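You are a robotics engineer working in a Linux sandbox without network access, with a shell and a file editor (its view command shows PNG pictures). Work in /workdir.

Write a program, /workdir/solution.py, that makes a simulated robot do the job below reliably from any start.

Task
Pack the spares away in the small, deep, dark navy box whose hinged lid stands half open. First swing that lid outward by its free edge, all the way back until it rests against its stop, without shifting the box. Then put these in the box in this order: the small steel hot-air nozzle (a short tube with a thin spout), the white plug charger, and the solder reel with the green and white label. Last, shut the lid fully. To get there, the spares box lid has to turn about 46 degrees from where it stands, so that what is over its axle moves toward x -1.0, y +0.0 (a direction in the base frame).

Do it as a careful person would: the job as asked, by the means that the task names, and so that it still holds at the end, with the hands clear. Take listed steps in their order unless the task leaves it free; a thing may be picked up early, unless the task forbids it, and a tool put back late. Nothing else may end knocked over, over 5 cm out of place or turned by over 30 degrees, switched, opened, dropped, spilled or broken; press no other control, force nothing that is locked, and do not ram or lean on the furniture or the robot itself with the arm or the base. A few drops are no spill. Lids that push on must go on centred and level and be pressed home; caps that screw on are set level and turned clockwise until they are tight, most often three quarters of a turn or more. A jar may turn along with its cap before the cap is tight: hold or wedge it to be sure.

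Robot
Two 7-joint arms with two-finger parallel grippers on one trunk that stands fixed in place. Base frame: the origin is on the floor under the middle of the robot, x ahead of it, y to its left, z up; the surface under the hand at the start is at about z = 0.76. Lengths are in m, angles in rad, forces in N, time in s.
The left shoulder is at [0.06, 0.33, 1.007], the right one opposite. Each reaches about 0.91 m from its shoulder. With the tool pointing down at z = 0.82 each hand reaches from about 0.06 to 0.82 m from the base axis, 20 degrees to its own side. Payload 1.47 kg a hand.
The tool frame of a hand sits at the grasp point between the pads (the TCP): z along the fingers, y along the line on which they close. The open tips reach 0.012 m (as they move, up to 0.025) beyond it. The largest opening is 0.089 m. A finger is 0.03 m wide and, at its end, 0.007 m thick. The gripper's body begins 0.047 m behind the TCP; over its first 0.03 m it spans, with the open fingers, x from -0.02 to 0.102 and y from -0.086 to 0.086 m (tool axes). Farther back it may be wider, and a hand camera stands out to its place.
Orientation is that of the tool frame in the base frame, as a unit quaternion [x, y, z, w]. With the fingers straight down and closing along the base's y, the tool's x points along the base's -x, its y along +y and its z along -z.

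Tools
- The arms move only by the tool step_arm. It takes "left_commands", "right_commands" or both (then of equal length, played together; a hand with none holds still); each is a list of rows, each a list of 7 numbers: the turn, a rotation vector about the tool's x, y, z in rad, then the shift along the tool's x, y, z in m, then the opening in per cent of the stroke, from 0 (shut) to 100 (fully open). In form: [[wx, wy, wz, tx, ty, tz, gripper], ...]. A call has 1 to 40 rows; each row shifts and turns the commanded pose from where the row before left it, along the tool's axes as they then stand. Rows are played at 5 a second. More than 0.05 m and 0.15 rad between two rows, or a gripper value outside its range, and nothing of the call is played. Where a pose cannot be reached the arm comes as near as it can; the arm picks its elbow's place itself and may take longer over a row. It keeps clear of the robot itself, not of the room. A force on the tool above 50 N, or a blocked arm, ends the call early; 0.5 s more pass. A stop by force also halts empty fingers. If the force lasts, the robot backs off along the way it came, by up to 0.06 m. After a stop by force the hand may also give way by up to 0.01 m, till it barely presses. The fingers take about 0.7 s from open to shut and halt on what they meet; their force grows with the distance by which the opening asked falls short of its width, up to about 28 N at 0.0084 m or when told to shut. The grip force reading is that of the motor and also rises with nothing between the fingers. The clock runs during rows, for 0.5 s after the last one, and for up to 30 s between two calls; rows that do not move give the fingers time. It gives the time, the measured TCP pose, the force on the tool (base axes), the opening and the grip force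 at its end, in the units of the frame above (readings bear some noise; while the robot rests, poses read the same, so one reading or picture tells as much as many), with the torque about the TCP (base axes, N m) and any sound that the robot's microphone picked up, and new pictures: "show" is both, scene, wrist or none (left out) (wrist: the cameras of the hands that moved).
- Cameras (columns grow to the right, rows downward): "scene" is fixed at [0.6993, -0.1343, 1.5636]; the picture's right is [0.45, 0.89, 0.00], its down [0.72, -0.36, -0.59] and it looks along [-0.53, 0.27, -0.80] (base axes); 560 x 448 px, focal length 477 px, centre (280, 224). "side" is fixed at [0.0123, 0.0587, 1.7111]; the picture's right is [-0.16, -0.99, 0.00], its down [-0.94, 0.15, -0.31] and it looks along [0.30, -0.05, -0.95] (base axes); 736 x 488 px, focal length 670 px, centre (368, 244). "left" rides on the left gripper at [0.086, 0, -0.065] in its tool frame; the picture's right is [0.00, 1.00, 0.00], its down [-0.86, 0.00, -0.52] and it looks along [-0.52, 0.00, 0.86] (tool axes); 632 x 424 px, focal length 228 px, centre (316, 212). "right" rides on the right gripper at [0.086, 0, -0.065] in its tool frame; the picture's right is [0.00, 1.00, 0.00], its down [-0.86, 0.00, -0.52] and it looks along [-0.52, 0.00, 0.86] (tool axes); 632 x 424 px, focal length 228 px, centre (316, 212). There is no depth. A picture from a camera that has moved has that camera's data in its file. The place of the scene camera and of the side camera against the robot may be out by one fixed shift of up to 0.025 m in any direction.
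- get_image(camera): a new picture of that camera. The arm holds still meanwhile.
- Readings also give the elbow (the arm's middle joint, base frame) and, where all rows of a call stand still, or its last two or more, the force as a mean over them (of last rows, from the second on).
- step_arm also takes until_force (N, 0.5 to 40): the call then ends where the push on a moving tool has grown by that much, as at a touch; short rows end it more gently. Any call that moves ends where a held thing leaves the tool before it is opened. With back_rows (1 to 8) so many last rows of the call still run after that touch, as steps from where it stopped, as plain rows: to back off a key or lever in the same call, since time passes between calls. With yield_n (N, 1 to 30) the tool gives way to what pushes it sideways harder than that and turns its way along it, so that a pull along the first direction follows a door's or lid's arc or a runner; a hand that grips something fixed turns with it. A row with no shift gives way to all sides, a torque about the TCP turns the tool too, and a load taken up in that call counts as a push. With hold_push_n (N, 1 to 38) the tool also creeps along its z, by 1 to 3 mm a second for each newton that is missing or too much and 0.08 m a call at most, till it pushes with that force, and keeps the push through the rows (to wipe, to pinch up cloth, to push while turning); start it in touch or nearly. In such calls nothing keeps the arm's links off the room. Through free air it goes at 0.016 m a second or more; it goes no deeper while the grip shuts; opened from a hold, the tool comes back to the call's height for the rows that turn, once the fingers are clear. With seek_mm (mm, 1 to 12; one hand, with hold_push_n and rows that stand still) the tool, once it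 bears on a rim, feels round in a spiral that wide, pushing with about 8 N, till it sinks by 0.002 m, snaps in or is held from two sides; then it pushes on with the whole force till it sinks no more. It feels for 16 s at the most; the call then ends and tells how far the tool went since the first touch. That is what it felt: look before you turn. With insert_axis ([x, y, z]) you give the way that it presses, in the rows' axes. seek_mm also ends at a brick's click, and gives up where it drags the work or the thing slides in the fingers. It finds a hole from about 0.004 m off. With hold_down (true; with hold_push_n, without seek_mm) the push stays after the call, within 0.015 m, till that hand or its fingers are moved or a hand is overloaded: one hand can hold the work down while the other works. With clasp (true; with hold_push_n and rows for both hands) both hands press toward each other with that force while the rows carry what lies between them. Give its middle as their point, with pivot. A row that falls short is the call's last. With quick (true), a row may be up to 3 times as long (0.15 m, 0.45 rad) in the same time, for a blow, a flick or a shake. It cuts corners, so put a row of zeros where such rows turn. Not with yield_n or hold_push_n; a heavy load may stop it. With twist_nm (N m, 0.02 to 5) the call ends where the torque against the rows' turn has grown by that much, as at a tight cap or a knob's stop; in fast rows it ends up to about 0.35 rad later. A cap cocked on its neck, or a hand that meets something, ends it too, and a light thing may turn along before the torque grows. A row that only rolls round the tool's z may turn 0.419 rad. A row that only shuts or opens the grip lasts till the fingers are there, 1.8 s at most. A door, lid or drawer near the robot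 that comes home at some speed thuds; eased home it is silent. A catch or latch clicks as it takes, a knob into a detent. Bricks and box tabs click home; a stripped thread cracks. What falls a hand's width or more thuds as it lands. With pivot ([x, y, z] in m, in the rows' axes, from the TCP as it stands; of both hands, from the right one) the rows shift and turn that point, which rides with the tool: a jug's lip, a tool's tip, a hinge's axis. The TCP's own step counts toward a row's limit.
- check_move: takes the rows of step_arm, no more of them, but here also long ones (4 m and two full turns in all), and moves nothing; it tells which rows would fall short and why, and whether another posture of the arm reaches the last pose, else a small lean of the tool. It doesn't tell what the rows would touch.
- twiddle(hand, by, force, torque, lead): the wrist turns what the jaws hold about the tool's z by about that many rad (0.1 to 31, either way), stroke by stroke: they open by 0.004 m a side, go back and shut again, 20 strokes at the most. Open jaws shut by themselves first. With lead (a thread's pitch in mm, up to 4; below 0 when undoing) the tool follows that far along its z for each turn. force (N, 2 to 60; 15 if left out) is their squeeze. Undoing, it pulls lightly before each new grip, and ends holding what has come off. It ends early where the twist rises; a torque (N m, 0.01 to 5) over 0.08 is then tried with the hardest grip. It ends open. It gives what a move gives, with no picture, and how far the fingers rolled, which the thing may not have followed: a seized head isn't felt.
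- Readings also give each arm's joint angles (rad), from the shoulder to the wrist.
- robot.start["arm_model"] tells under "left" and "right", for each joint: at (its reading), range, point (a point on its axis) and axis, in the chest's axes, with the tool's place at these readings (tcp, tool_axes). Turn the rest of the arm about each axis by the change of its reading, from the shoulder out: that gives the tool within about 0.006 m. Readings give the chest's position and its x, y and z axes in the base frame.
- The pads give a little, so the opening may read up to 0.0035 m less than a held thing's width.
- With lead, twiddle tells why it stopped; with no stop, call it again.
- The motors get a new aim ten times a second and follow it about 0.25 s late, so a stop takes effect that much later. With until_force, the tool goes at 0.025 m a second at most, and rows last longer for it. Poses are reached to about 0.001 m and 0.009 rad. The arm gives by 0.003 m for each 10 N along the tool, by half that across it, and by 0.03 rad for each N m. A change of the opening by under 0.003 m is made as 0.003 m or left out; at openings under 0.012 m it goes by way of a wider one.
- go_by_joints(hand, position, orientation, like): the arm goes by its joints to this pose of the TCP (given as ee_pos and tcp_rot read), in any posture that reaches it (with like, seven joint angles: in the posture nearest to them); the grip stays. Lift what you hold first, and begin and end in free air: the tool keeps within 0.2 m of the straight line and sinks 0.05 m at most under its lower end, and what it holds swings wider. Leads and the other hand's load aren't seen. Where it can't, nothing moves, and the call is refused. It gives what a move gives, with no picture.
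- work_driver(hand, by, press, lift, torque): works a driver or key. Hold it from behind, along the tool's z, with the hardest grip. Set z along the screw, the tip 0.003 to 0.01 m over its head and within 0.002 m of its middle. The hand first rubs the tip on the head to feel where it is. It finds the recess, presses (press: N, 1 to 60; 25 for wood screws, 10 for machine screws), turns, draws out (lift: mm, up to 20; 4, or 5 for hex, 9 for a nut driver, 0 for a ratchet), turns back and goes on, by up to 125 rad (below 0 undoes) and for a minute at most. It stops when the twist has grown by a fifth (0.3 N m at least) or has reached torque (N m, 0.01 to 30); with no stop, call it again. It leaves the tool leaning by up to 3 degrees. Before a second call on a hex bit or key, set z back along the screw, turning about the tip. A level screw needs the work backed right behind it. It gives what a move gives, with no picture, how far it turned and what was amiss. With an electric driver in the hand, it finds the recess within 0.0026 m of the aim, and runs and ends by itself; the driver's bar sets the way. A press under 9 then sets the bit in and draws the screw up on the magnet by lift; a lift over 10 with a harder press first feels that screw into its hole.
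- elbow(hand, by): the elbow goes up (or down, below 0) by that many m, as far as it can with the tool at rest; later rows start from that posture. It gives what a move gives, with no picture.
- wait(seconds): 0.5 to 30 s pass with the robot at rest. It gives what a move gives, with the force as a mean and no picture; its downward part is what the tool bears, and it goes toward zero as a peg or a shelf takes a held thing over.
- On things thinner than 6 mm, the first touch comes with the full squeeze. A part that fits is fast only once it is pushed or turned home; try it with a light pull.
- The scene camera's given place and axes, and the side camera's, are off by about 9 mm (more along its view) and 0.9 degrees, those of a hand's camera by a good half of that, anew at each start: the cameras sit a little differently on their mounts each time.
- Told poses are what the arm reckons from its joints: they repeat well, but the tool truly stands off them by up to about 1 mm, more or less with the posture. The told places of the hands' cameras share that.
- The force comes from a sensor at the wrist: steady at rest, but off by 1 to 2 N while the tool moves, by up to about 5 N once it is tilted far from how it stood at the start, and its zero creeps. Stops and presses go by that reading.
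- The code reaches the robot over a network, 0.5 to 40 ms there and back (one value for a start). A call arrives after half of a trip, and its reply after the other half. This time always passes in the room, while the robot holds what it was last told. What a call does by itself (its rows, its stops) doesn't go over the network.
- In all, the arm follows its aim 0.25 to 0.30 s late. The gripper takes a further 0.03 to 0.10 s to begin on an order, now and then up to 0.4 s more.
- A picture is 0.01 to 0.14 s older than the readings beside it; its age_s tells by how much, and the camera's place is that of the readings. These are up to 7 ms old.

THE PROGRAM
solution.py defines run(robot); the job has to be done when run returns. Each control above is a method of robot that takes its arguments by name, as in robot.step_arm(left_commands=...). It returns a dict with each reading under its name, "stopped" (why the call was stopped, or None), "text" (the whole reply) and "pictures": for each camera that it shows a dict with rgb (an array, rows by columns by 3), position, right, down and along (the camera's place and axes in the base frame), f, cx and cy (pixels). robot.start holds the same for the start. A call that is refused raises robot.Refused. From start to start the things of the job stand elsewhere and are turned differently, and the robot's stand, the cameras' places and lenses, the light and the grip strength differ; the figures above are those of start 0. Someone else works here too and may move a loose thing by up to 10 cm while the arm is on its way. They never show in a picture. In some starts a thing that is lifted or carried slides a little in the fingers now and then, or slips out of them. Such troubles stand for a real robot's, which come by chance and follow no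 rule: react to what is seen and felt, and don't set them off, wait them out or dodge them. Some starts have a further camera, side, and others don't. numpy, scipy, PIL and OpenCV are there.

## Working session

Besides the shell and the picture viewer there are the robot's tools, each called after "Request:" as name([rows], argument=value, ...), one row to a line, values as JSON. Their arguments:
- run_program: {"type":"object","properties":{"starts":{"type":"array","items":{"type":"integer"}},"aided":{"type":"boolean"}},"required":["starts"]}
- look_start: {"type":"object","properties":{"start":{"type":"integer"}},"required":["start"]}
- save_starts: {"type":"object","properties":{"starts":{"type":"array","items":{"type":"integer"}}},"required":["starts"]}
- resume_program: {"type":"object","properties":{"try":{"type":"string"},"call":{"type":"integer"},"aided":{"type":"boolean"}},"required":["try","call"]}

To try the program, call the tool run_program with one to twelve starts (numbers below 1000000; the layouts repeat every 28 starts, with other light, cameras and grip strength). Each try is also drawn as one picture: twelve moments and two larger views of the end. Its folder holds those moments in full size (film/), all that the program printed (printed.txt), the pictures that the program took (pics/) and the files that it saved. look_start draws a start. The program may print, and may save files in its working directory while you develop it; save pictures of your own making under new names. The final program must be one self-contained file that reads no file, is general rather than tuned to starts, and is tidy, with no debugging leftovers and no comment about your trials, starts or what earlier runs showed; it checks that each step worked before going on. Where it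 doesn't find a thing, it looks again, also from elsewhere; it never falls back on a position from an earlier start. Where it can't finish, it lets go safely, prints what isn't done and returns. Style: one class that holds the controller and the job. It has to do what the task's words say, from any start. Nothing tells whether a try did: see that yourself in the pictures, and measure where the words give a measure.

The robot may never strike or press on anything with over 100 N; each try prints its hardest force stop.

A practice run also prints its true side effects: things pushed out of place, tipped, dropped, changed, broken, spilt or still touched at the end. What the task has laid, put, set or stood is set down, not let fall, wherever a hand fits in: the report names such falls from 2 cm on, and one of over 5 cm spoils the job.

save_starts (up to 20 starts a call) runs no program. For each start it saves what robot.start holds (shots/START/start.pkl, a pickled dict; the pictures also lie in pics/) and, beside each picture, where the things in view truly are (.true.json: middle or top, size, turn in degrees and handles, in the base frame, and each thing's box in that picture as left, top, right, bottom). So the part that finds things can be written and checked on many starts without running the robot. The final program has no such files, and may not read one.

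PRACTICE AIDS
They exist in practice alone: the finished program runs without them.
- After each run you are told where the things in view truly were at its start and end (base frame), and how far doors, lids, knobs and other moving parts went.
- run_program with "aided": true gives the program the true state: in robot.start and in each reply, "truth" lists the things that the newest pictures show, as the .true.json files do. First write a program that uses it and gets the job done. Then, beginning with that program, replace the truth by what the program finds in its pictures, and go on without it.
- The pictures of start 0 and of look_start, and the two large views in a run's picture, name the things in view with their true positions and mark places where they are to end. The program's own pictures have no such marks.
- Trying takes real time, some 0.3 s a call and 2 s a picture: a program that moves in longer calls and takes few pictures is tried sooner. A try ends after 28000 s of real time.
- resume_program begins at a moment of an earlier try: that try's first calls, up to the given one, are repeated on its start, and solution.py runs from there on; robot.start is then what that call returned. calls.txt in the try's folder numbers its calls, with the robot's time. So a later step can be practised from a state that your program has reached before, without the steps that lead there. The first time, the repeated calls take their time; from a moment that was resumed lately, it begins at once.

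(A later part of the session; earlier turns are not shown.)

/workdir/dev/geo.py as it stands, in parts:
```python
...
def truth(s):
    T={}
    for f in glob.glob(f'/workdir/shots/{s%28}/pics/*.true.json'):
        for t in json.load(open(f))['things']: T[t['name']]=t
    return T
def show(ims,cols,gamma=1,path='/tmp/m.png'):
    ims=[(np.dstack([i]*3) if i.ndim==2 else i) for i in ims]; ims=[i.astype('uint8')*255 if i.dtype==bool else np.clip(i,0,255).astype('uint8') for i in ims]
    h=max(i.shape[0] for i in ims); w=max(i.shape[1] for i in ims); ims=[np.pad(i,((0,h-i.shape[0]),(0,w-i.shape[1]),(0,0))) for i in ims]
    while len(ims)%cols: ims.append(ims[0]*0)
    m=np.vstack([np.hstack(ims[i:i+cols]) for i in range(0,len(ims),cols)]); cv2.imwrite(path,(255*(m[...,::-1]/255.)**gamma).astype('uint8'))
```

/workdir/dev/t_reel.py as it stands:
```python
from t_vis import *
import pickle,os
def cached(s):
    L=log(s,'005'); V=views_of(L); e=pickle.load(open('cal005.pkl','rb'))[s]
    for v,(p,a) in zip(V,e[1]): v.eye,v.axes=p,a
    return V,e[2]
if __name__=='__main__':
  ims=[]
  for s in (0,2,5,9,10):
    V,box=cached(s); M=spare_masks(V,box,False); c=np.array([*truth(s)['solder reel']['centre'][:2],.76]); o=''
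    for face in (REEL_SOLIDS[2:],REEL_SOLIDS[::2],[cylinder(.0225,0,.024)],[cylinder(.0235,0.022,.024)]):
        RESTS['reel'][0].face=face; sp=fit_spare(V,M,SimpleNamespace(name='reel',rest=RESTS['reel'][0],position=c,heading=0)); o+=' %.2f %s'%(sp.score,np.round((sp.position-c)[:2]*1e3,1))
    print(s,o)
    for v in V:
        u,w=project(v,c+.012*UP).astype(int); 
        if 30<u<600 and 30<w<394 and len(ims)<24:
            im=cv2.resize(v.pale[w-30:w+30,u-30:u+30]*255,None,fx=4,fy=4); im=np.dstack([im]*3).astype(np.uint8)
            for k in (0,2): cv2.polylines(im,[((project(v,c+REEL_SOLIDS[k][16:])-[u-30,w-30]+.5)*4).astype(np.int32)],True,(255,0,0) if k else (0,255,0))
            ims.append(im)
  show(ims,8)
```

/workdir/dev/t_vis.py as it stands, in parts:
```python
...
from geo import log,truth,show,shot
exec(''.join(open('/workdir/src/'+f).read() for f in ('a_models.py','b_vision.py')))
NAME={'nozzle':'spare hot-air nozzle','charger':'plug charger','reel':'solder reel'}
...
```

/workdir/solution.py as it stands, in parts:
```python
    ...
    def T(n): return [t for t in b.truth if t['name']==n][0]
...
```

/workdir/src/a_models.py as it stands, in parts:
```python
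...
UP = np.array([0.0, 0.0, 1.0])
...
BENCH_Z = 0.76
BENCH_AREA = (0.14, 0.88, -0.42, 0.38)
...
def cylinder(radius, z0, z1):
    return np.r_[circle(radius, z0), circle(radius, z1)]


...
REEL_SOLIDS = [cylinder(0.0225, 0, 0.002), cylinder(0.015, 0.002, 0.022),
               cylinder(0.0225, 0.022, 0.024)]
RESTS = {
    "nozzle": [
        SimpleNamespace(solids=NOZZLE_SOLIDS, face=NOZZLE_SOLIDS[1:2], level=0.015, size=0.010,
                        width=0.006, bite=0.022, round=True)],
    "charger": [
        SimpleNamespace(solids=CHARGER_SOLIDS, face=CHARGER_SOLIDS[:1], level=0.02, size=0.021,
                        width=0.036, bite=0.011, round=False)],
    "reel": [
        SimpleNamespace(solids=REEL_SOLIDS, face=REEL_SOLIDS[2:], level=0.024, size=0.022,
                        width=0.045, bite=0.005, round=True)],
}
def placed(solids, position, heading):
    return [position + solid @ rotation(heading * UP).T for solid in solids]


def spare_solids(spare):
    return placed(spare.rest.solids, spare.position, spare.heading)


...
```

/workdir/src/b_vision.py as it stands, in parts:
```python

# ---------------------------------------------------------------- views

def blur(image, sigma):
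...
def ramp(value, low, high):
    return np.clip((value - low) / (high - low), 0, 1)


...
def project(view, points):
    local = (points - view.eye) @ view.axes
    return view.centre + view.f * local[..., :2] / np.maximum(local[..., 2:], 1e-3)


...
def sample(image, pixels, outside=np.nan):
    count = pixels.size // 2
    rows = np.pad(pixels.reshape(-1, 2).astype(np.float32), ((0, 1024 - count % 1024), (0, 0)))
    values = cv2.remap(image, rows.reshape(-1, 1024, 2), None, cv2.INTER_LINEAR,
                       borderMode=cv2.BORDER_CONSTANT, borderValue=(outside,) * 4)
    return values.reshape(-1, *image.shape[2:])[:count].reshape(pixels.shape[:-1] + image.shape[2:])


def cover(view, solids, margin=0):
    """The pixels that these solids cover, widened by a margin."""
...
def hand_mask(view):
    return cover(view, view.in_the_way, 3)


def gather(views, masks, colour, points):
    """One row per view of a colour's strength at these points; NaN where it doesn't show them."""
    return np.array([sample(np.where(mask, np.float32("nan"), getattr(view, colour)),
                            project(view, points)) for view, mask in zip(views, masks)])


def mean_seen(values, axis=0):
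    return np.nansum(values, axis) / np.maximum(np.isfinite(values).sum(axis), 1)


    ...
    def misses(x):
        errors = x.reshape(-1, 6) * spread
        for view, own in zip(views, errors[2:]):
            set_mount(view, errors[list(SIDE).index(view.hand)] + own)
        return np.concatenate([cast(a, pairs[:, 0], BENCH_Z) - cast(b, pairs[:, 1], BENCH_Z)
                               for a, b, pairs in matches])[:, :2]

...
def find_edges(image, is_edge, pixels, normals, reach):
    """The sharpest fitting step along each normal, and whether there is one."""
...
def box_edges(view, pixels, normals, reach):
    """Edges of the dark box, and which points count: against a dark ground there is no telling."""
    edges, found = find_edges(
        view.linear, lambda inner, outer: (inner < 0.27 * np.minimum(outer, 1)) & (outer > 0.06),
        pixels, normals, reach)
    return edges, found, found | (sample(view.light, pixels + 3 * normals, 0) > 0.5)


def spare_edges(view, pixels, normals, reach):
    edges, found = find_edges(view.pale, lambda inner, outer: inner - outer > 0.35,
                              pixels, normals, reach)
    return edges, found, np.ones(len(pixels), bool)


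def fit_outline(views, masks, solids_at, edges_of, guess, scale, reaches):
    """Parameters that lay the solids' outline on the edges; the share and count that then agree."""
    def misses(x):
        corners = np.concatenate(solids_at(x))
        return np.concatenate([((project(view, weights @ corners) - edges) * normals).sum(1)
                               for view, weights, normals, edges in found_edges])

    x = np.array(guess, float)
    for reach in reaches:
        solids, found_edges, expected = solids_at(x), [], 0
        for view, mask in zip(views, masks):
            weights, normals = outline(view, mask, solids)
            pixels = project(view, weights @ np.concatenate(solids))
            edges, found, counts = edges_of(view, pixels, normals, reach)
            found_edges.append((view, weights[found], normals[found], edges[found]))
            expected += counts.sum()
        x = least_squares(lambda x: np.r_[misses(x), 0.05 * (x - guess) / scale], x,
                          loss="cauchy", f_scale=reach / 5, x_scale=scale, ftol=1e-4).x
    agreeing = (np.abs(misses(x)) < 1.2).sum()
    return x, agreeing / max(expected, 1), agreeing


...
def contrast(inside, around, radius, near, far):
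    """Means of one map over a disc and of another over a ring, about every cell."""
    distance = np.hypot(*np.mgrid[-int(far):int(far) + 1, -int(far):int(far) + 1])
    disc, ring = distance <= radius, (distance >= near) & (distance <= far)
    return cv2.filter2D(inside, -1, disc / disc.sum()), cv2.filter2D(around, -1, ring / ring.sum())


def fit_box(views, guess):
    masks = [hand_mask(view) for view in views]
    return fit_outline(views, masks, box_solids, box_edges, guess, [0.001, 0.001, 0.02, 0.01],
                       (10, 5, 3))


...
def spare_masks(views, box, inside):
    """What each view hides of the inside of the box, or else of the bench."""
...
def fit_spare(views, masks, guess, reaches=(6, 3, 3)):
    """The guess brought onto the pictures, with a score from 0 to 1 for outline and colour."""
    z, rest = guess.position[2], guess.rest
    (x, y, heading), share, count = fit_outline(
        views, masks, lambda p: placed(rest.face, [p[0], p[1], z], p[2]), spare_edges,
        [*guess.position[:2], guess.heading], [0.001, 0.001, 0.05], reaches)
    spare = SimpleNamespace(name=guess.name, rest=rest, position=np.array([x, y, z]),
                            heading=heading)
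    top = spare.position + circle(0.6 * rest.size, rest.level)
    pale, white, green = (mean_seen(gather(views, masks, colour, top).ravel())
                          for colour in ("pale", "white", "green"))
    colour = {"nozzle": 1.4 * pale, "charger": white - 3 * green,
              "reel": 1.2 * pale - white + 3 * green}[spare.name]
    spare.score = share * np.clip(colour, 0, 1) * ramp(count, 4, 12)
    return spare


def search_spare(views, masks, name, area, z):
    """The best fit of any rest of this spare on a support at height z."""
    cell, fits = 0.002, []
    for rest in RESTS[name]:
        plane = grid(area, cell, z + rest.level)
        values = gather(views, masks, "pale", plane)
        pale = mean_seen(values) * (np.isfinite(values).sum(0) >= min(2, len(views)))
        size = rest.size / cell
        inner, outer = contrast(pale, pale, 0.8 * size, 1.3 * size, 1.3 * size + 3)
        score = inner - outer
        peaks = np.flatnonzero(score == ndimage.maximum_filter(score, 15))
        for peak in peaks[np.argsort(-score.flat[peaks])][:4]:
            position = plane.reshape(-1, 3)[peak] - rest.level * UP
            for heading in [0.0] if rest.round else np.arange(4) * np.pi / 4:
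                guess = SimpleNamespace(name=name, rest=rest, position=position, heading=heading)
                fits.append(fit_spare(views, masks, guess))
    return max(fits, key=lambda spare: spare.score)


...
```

View /tmp/m.png

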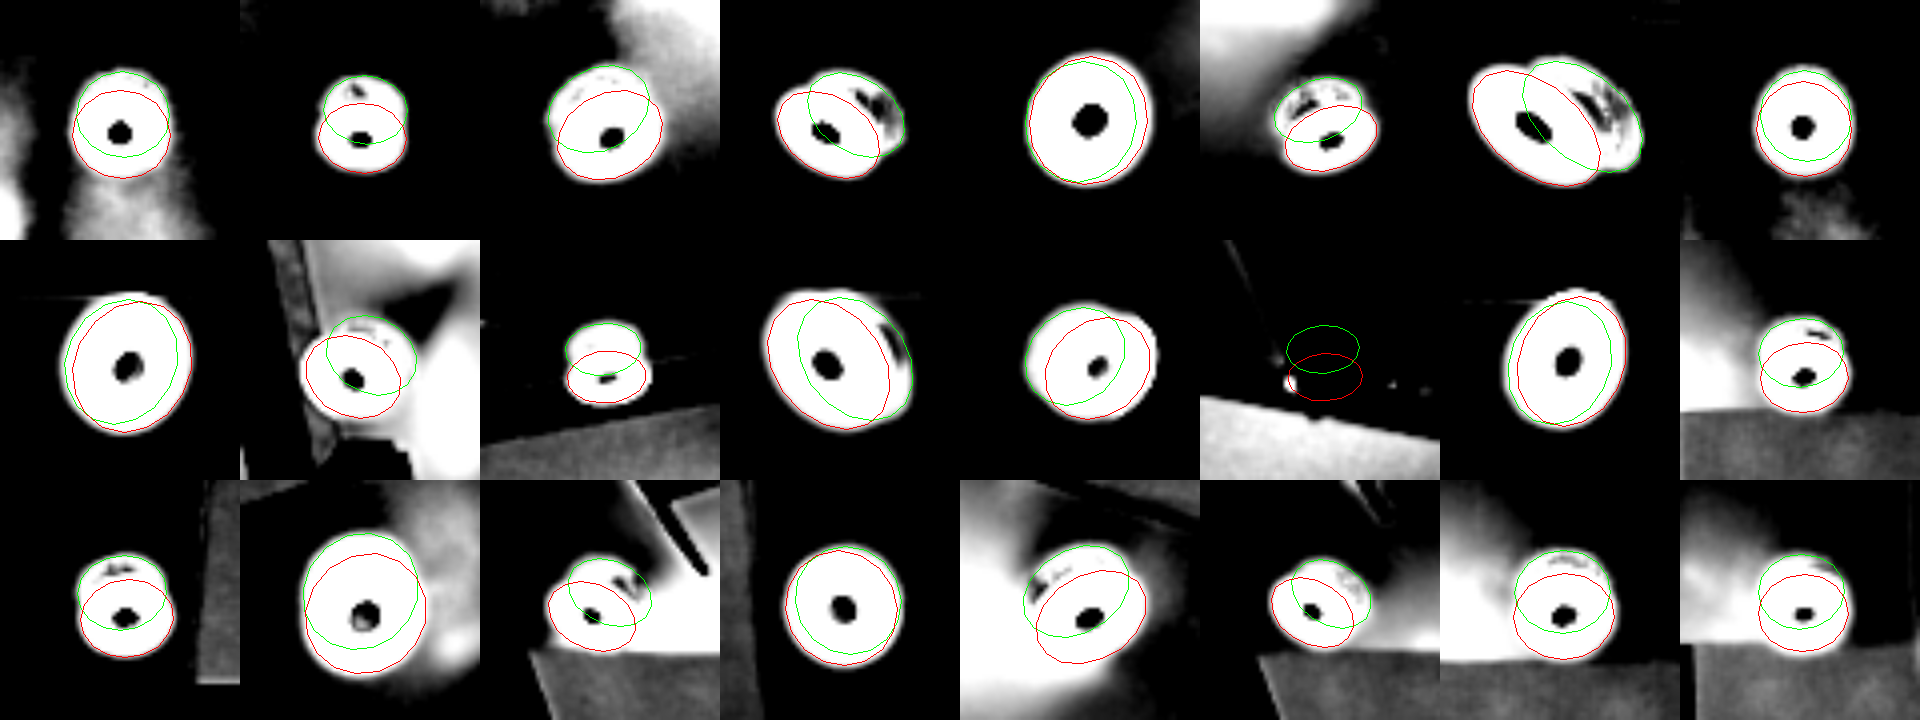

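```bash
cd /workdir/src; python - <<'E'
s=open('b_vision.py').read()
s=s.replace('''    """Edges of the dark box, and which points count: against a dark ground there is no telling."""''','''    """Edges of the box; against a dark ground there is no telling."""''')
s=s.replace('''    return edges, found, found | (sample(view.light, pixels + 3 * normals, 0) > 0.5)
''','''    return edges, found, sample(view.light, pixels + 3 * normals, 0) < 0.5
''')
s=s.replace('''    edges, found = find_edges(view.pale, lambda inner, outer: inner - outer > 0.35,
                              pixels, normals, reach)
    return edges, found, np.ones(len(pixels), bool)
''','''    """Edges of a spare, whose colour bleeds out a little; against glare there is no telling."""
    edges, found = find_edges(view.pale, lambda inner, outer: inner - outer > 0.35,
                              pixels, normals, reach)
    return edges - BLEED * normals, found, sample(view.pale, pixels + 3 * normals, 0) > 0.5
''')
s=s.replace('''    """Parameters that lay the solids' outline on the edges; the share and count that then agree."""''','''    """Parameters that lay the solids' outline on the edges, and a tally of the outline's points."""''')
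s=s.replace('''        solids, found_edges, expected = solids_at(x), [], 0
''','''        solids, found_edges, total, blind = solids_at(x), [], 0, 0
''').replace('''edges, found, counts = edges_of''','''edges, found, no_telling = edges_of''').replace('''            expected += counts.sum()
''','''            total, blind = total + len(found), blind + (no_telling & ~found).sum()
''').replace('''    agreeing = (np.abs(misses(x)) < 1.2).sum()
    return x, agreeing / max(expected, 1), agreeing
''','''    global LAST; LAST=misses(x)
    return x, SimpleNamespace(agreeing=(np.abs(misses(x)) < 1.2).sum(), blind=blind, total=total)
''')
s=s.replace('''    masks = [hand_mask(view) for view in views]
    return fit_outline(views, masks, box_solids, box_edges, guess, [0.001, 0.001, 0.02, 0.01],
                       (10, 5, 3))
''','''    """The box near the guess, with the share and the count of outline points that agree."""
    box, tally = fit_outline(views, [hand_mask(view) for view in views], box_solids, box_edges,
                             guess, [0.001, 0.001, 0.02, 0.01], (10, 5, 3))
    return box, tally.agreeing / max(tally.total - tally.blind, 1), tally.agreeing
''')
s=s.replace("(x, y, heading), share, count = fit_outline(","(x, y, heading), tally = fit_outline(").replace('''    spare.score = share * np.clip(colour, 0, 1) * ramp(count, 4, 12)
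''','''    spare.score = np.clip(colour, 0, 1) * (tally.agreeing + 0.4 * tally.blind) / max(tally.total, 12)
''')
s=s.replace("# ---------------------------------------------------------------- views\n","BLEED=0.6\n# ---------------------------------------------------------------- views\n")
open('b_vision.py','w').write(s)
s=open('a_models.py').read().replace("face=REEL_SOLIDS[2:]","face=REEL_SOLIDS[::2]"); open('a_models.py','w').write(s)
E
cd ../dev; cat > t_false.py <<'E'
from t_reel import *
import t_vis
for s in range(12):
    V,box=cached(s); M=spare_masks(V,box,False); T=truth(s); o='%d'%s
    for name in RESTS:
        sp=search_spare(V,M,name,BENCH_AREA,BENCH_Z); fit_spare(V,M,sp); b=np.median(t_vis.LAST)
        one=[fit_spare([v],[m],sp) for v,m in zip(V,M) if np.linalg.norm((v.eye-sp.position)[:2])<.2 and sample(m,project(v,sp.position+.02*UP),1)==0]
        M2=[m|cover(v,spare_solids(sp),4) for v,m in zip(V,M)]
        f=search_spare(V,M2,name,BENCH_AREA,BENCH_Z)
        near=min(T.values(),key=lambda t:np.linalg.norm(np.array(t['centre'][:2])-f.position[:2]))
        o+=' | %s %.2f b%.1f one %.2f %.1f f %.2f %s'%(name[:3],sp.score,b,min([a.score for a in one],default=9),max([np.linalg.norm(a.position-sp.position)*1e3 for a in one],default=0),f.score,near['name'][:6] if np.linalg.norm(np.array(near['centre'][:2])-f.position[:2])<.04 else np.round(f.position[:2],2))
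    print(o)
E
python t_false.py
```

```text
0 | noz 0.70 b0.3 one 0.88 1.2 f 0.55 plug c | cha 0.85 b0.3 one 0.74 1.0 f 0.00 solder | ree 0.99 b-0.0 one 0.97 0.8 f 0.58 [ 0.82 -0.16]
1 | noz 0.63 b0.2 one 0.75 1.9 f 0.55 plug c | cha 0.91 b0.3 one 0.80 1.1 f 0.14 [0.79 0.4 ] | ree 0.97 b-0.0 one 1.00 0.4 f 0.41 [ 0.78 -0.13]
2 | noz 0.79 b0.1 one 0.94 2.9 f 0.56 plug c | cha 0.92 b0.3 one 0.90 0.5 f 0.01 spare  | ree 0.89 b-0.3 one 0.95 0.4 f 0.34 [ 0.72 -0.13]
3 | noz 0.59 b0.1 one 0.81 2.4 f 0.57 plug c | cha 0.91 b0.1 one 0.87 0.8 f 0.19 [0.7  0.37] | ree 0.94 b0.1 one 0.82 0.8 f 0.41 [ 0.8 -0.1]
4 | noz 0.80 b0.0 one 0.88 1.5 f 0.53 plug c | cha 0.86 b0.5 one 0.94 0.4 f 0.01 spare  | ree 0.98 b0.0 one 1.00 0.5 f 0.39 [ 0.78 -0.13]
5 | noz 0.52 b-0.1 one 0.64 1.8 f 0.51 spare  | cha 0.79 b0.6 one 0.82 0.8 f 0.10 [ 0.16 -0.32] | ree 0.88 b-0.1 one 0.95 1.2 f 0.34 [ 0.72 -0.13]
6 | noz 0.82 b0.1 one 0.81 1.6 f 0.64 [ 0.78 -0.35] | cha 0.83 b0.5 one 0.90 1.3 f 0.21 [0.78 0.41] | ree 0.91 b-0.0 one 0.88 0.6 f 0.25 [0.8  0.39]
7 | noz 0.76 b0.1 one 0.94 2.2 f 0.53 plug c | cha 0.73 b0.7 one 0.77 1.4 f 0.00 solder | ree 0.94 b-0.0 one 0.95 0.6 f 0.33 [ 0.16 -0.41]
8 | noz 0.60 b0.3 one 0.94 4.6 f 0.50 plug c | cha 0.84 b0.4 one 0.97 1.3 f 0.25 [0.81 0.39] | ree 0.92 b0.1 one 0.87 0.4 f 0.35 [ 0.72 -0.18]
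9 | noz 0.80 b0.1 one 9.00 0.0 f 0.72 spare  | cha 0.84 b0.3 one 0.84 1.0 f 0.04 [ 0.81 -0.37] | ree 0.88 b-0.4 one 0.72 1.9 f 0.39 [ 0.67 -0.12]
10 | noz 0.87 b-0.0 one 1.00 0.7 f 0.53 plug c | cha 0.82 b0.4 one 0.81 0.3 f 0.01 spare  | ree 0.96 b-0.1 one 0.65 0.9 f 0.35 [ 0.72 -0.12]
11 | noz 0.74 b0.1 one 0.81 3.3 f 0.51 plug c | cha 0.80 b0.5 one 0.52 4.3 f 0.01 spare  | ree 0.96 b-0.0 one 0.97 1.2 f 0.32 [ 0.72 -0.17]
```

```bash
cd /workdir/src; python - <<'E'
s=open('b_vision.py').read()
s=s.replace('''    spare.score = np.clip(colour, 0, 1) * (tally.agreeing + 0.4 * tally.blind) / max(tally.total, 12)
''','''    telling = max(tally.total - tally.blind, 0.6 * tally.total, 12 * np.sqrt(len(views)))
    spare.score = np.clip(colour, 0, 1) * tally.agreeing / telling
''')
s=s.replace('''    z, rest = guess.position[2], guess.rest
''','''    z, rest = guess.position[2], guess.rest
    steepness = np.array([(view.eye - guess.position)[2] / np.linalg.norm(view.eye - guess.position)
                          for view in views])
    best = np.argsort(-steepness)[:5]
    views, masks = [views[k] for k in best], [masks[k] for k in best]
''')
s=s.replace('''                fits.append(fit_spare(views, masks, guess))
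''','''                fits.append(fit_spare(views, masks, guess))
                fits[-1].c=score.flat[peak]
''')
open('b_vision.py','w').write(s)
E
cd ../dev; cat > t_false.py <<'E'
from t_reel import *
import t_vis
for s in range(12):
    V,box=cached(s); M=spare_masks(V,box,False); T=truth(s); o='%d'%s
    for name in ('charger','reel','nozzle'):
        sp=search_spare(V,M,name,BENCH_AREA,BENCH_Z)
        one=[fit_spare([v],[m],sp) for v,m in zip(V,M) if np.linalg.norm((v.eye-sp.position)[:2])<.2 and sample(m,project(v,sp.position+.02*UP),1)==0]
        M=[m|cover(v,spare_solids(sp),3) for v,m in zip(V,M)]
        f=search_spare(V,M,name,BENCH_AREA,BENCH_Z)
        near=min(T.values(),key=lambda t:np.linalg.norm(np.array(t['centre'][:2])-f.position[:2]))
        o+=' | %s %.2f c%.2f one %.2f f %.2f c%.2f %s'%(name[:3],sp.score,sp.c,min([a.score for a in one],default=9),f.score,f.c,near['name'][:6] if np.linalg.norm(np.array(near['centre'][:2])-f.position[:2])<.04 else np.round(f.position[:2],2))
    print(o)
E
python t_false.py
```

```text
0 | cha 0.90 c0.77 one 0.76 f 0.00 c0.69 solder | ree 1.00 c0.73 one 1.00 f 0.46 c0.36 [ 0.82 -0.16] | noz 0.72 c0.80 one 0.88 f 0.56 c0.42 [ 0.68 -0.04]
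1 | cha 0.95 c0.84 one 0.81 f 0.00 c0.78 solder | ree 0.97 c0.80 one 1.00 f 0.41 c0.45 [ 0.78 -0.13] | noz 0.67 c0.70 one 0.75 f 0.52 c0.45 [ 0.77 -0.14]
2 | cha 0.95 c0.84 one 0.96 f 0.01 c0.41 spare  | ree 0.85 c0.77 one 0.95 f 0.27 c0.47 [ 0.72 -0.13] | noz 0.76 c0.84 one 0.94 f 0.54 c0.40 [ 0.74 -0.04]
3 | cha 0.97 c0.76 one 0.93 f 0.00 c0.75 solder | ree 0.98 c0.78 one 1.00 f 0.26 c0.45 [ 0.78 -0.1 ] | noz 0.65 c0.53 one 0.81 f 0.56 c0.44 [ 0.59 -0.27]
4 | cha 0.91 c0.88 one 0.92 f 0.01 c0.44 spare  | ree 0.99 c0.75 one 1.00 f 0.35 c0.36 [ 0.16 -0.41] | noz 0.77 c0.85 one 0.88 f 0.34 c0.42 [ 0.59 -0.22]
5 | cha 0.81 c0.80 one 0.84 f 0.00 c0.52 solder | ree 0.99 c0.56 one 1.00 f 0.25 c0.41 [ 0.72 -0.12] | noz 0.52 c0.55 one 0.81 f 0.61 c0.42 [ 0.73 -0.04]
6 | cha 0.90 c0.79 one 0.91 f 0.07 c0.61 [ 0.87 -0.37] | ree 0.96 c0.72 one 0.86 f 0.26 c0.47 [ 0.86 -0.36] | noz 0.88 c0.87 one 0.88 f 0.63 c0.53 [ 0.78 -0.35]
7 | cha 0.89 c0.76 one 0.77 f 0.00 c0.67 solder | ree 0.95 c0.72 one 1.00 f 0.25 c0.45 [ 0.71 -0.12] | noz 0.76 c0.82 one 0.94 f 0.37 c0.41 [ 0.71 -0.13]
8 | cha 0.91 c0.79 one 1.00 f 0.00 c0.60 solder | ree 0.99 c0.65 one 0.94 f 0.40 c0.31 [ 0.87 -0.22] | noz 0.60 c0.72 one 0.94 f 0.45 c0.39 [ 0.74 -0.09]
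9 | cha 0.91 c0.79 one 0.86 f 0.10 c0.44 [ 0.82 -0.38] | ree 0.96 c0.68 one 0.83 f 0.37 c0.40 [ 0.82 -0.36] | noz 0.71 c0.74 one 0.94 f 0.60 c0.49 [ 0.87 -0.39]
10 | cha 0.87 c0.75 one 0.86 f 0.02 c0.47 spare  | ree 0.98 c0.73 one 0.81 f 0.29 c0.43 [ 0.72 -0.12] | noz 0.86 c0.90 one 1.00 f 0.45 c0.41 [ 0.73 -0.04]
11 | cha 0.89 c0.77 one 0.44 f 0.01 c0.36 spare  | ree 0.99 c0.74 one 1.00 f 0.30 c0.28 [ 0.87 -0.21] | noz 0.70 c0.81 one 0.81 f 0.45 c0.41 [ 0.73 -0.09]
```

```bash
cd /workdir/dev; cat > t_noz.py <<'E'
from t_reel import *
ims=[]
for s in (3,5,8,1):
    V,box=cached(s); M=spare_masks(V,box,False); c=np.array([*truth(s)['spare hot-air nozzle']['centre'][:2],.76])
    sp=fit_spare(V,M,SimpleNamespace(name='nozzle',rest=RESTS['nozzle'][0],position=c,heading=0)); c=sp.position
    st=np.array([(v.eye-c)[2]/np.linalg.norm(v.eye-c) for v in V]); o=np.argsort(-st)[:6]; print(s,sp.score,np.round(st[o],2))
    for k in o:
        v=V[k]; u,w=project(v,c+.012*UP).astype(int); P=lambda a:np.pad(a,30)[w+15:w+45,u+15:u+45]
        im=cv2.resize(np.dstack([P(v.pale),P(v.pale),np.maximum(P(v.pale),P(M[k])*.5)])*255,None,fx=6,fy=6).astype(np.uint8)
        cv2.polylines(im,[cv2.convexHull(((project(v,c+NOZZLE_SOLIDS[1])-[u-15,w-15]+.5)*6).astype(np.int32))],True,(255,0,0))
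        ims.append(im)
show(ims,6)
E
python t_noz.py
```

```text
3 0.6527777777777778 [0.95 0.95 0.89 0.89 0.84 0.75]
5 0.5052232884138058 [0.98 0.9  0.87 0.87 0.86 0.82]
8 0.6 [0.99 0.96 0.92 0.82 0.81 0.8 ]
1 0.6094275836090544 [0.99 0.96 0.89 0.87 0.83 0.83]
```

View /tmp/m.png

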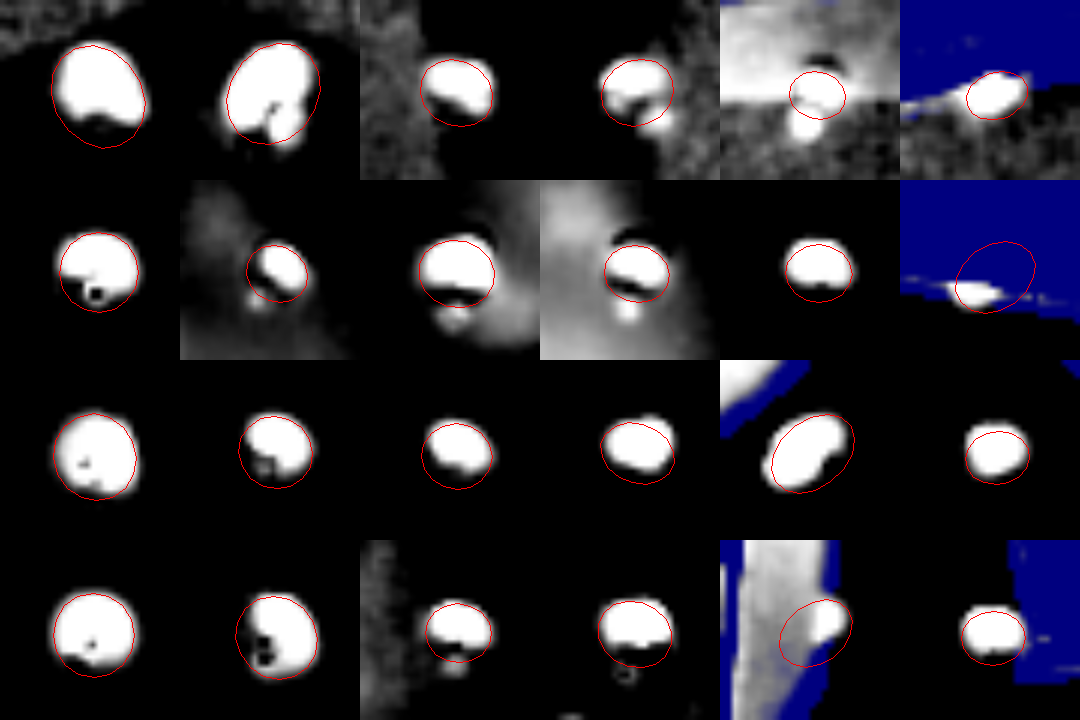

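```bash
cd /workdir/src; python - <<'E'
s=open('b_vision.py').read()
s=s.replace('''    views, masks = [views[k] for k in best], [masks[k] for k in best]
''','''    mirror = placed(rest.mirror, guess.position, guess.heading)
    views, masks = [views[k] for k in best], [masks[k] for k in best]
''')
s=s.replace('''        views, masks, lambda p: placed(rest.face, [p[0], p[1], z], p[2]), spare_edges,
''','''        views, [mask | cover(view, mirror) for view, mask in zip(views, masks)],
        lambda p: placed(rest.face, [p[0], p[1], z], p[2]), spare_edges,
''')
s=s.replace('''        score = inner - outer
''','''        _, wooden = contrast(pale, mean_seen(gather(views, masks, "wood", plane)) * (1 - pale),
                             size, size + 3, size + 8)
        score = (inner - outer) * (ramp(wooden, 0.05, 0.25) if z == BENCH_Z else 1)
''')
open('b_vision.py','w').write(s)
s=open('a_models.py').read()
s=s.replace("width=0.006, bite=0.022, round=True)","mirror=[cylinder(0.008, 0.021, 0.034)], width=0.006, bite=0.022, round=True)").replace("width=0.036,","mirror=[], width=0.036,").replace("width=0.045,","mirror=[], width=0.045,")
open('a_models.py','w').write(s)
E
cd ../dev; python t_false.py | cut -d'|' -f1,3,4
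```

```text
0 | ree 1.00 c0.73 one 1.00 f 0.43 c0.34 [ 0.84 -0.08] | noz 0.98 c0.80 one 0.92 f 0.40 c0.30 [ 0.5  -0.22]
1 | ree 0.97 c0.80 one 1.00 f 0.06 c0.22 opened | noz 0.83 c0.70 one 0.92 f 0.45 c0.42 [ 0.59 -0.22]
2 | ree 0.85 c0.77 one 0.95 f 0.07 c0.24 opened | noz 0.96 c0.84 one 0.92 f 0.45 c0.33 [ 0.55 -0.22]
3 | ree 0.98 c0.78 one 1.00 f 0.08 c0.30 [0.62 0.16] | noz 0.82 c0.53 one 0.75 f 0.65 c0.44 [ 0.59 -0.27]
4 | ree 0.99 c0.75 one 1.00 f 0.07 c0.30 [ 0.6  -0.24] | noz 0.98 c0.85 one 0.83 f 0.38 c0.42 [ 0.59 -0.22]
5 | ree 0.99 c0.56 one 1.00 f 0.14 c0.26 [ 0.51 -0.43] | noz 0.74 c0.55 one 0.83 f 0.40 c0.36 [ 0.54 -0.22]
6 | ree 0.96 c0.72 one 0.86 f 0.30 c0.44 [ 0.75 -0.35] | noz 1.00 c0.87 one 0.92 f 0.45 c0.53 [ 0.77 -0.36]
7 | ree 0.95 c0.72 one 1.00 f 0.17 c0.33 [ 0.86 -0.36] | noz 0.96 c0.82 one 0.83 f 0.56 c0.34 [ 0.55 -0.22]
8 | ree 0.99 c0.65 one 0.94 f 0.19 c0.20 [ 0.73 -0.09] | noz 0.77 c0.72 one 0.83 f 0.37 c0.36 [ 0.54 -0.27]
9 | ree 0.96 c0.68 one 0.83 f 0.37 c0.40 [ 0.82 -0.36] | noz 0.91 c0.74 one 0.92 f 0.37 c0.37 [ 0.83 -0.36]
10 | ree 0.98 c0.73 one 0.81 f 0.31 c0.32 [ 0.86 -0.36] | noz 0.98 c0.90 one 0.92 f 0.41 c0.36 [ 0.54 -0.22]
11 | ree 0.99 c0.74 one 1.00 f 0.23 c0.21 [ 0.73 -0.09] | noz 0.91 c0.81 one 0.83 f 0.51 c0.35 [ 0.54 -0.27]
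```

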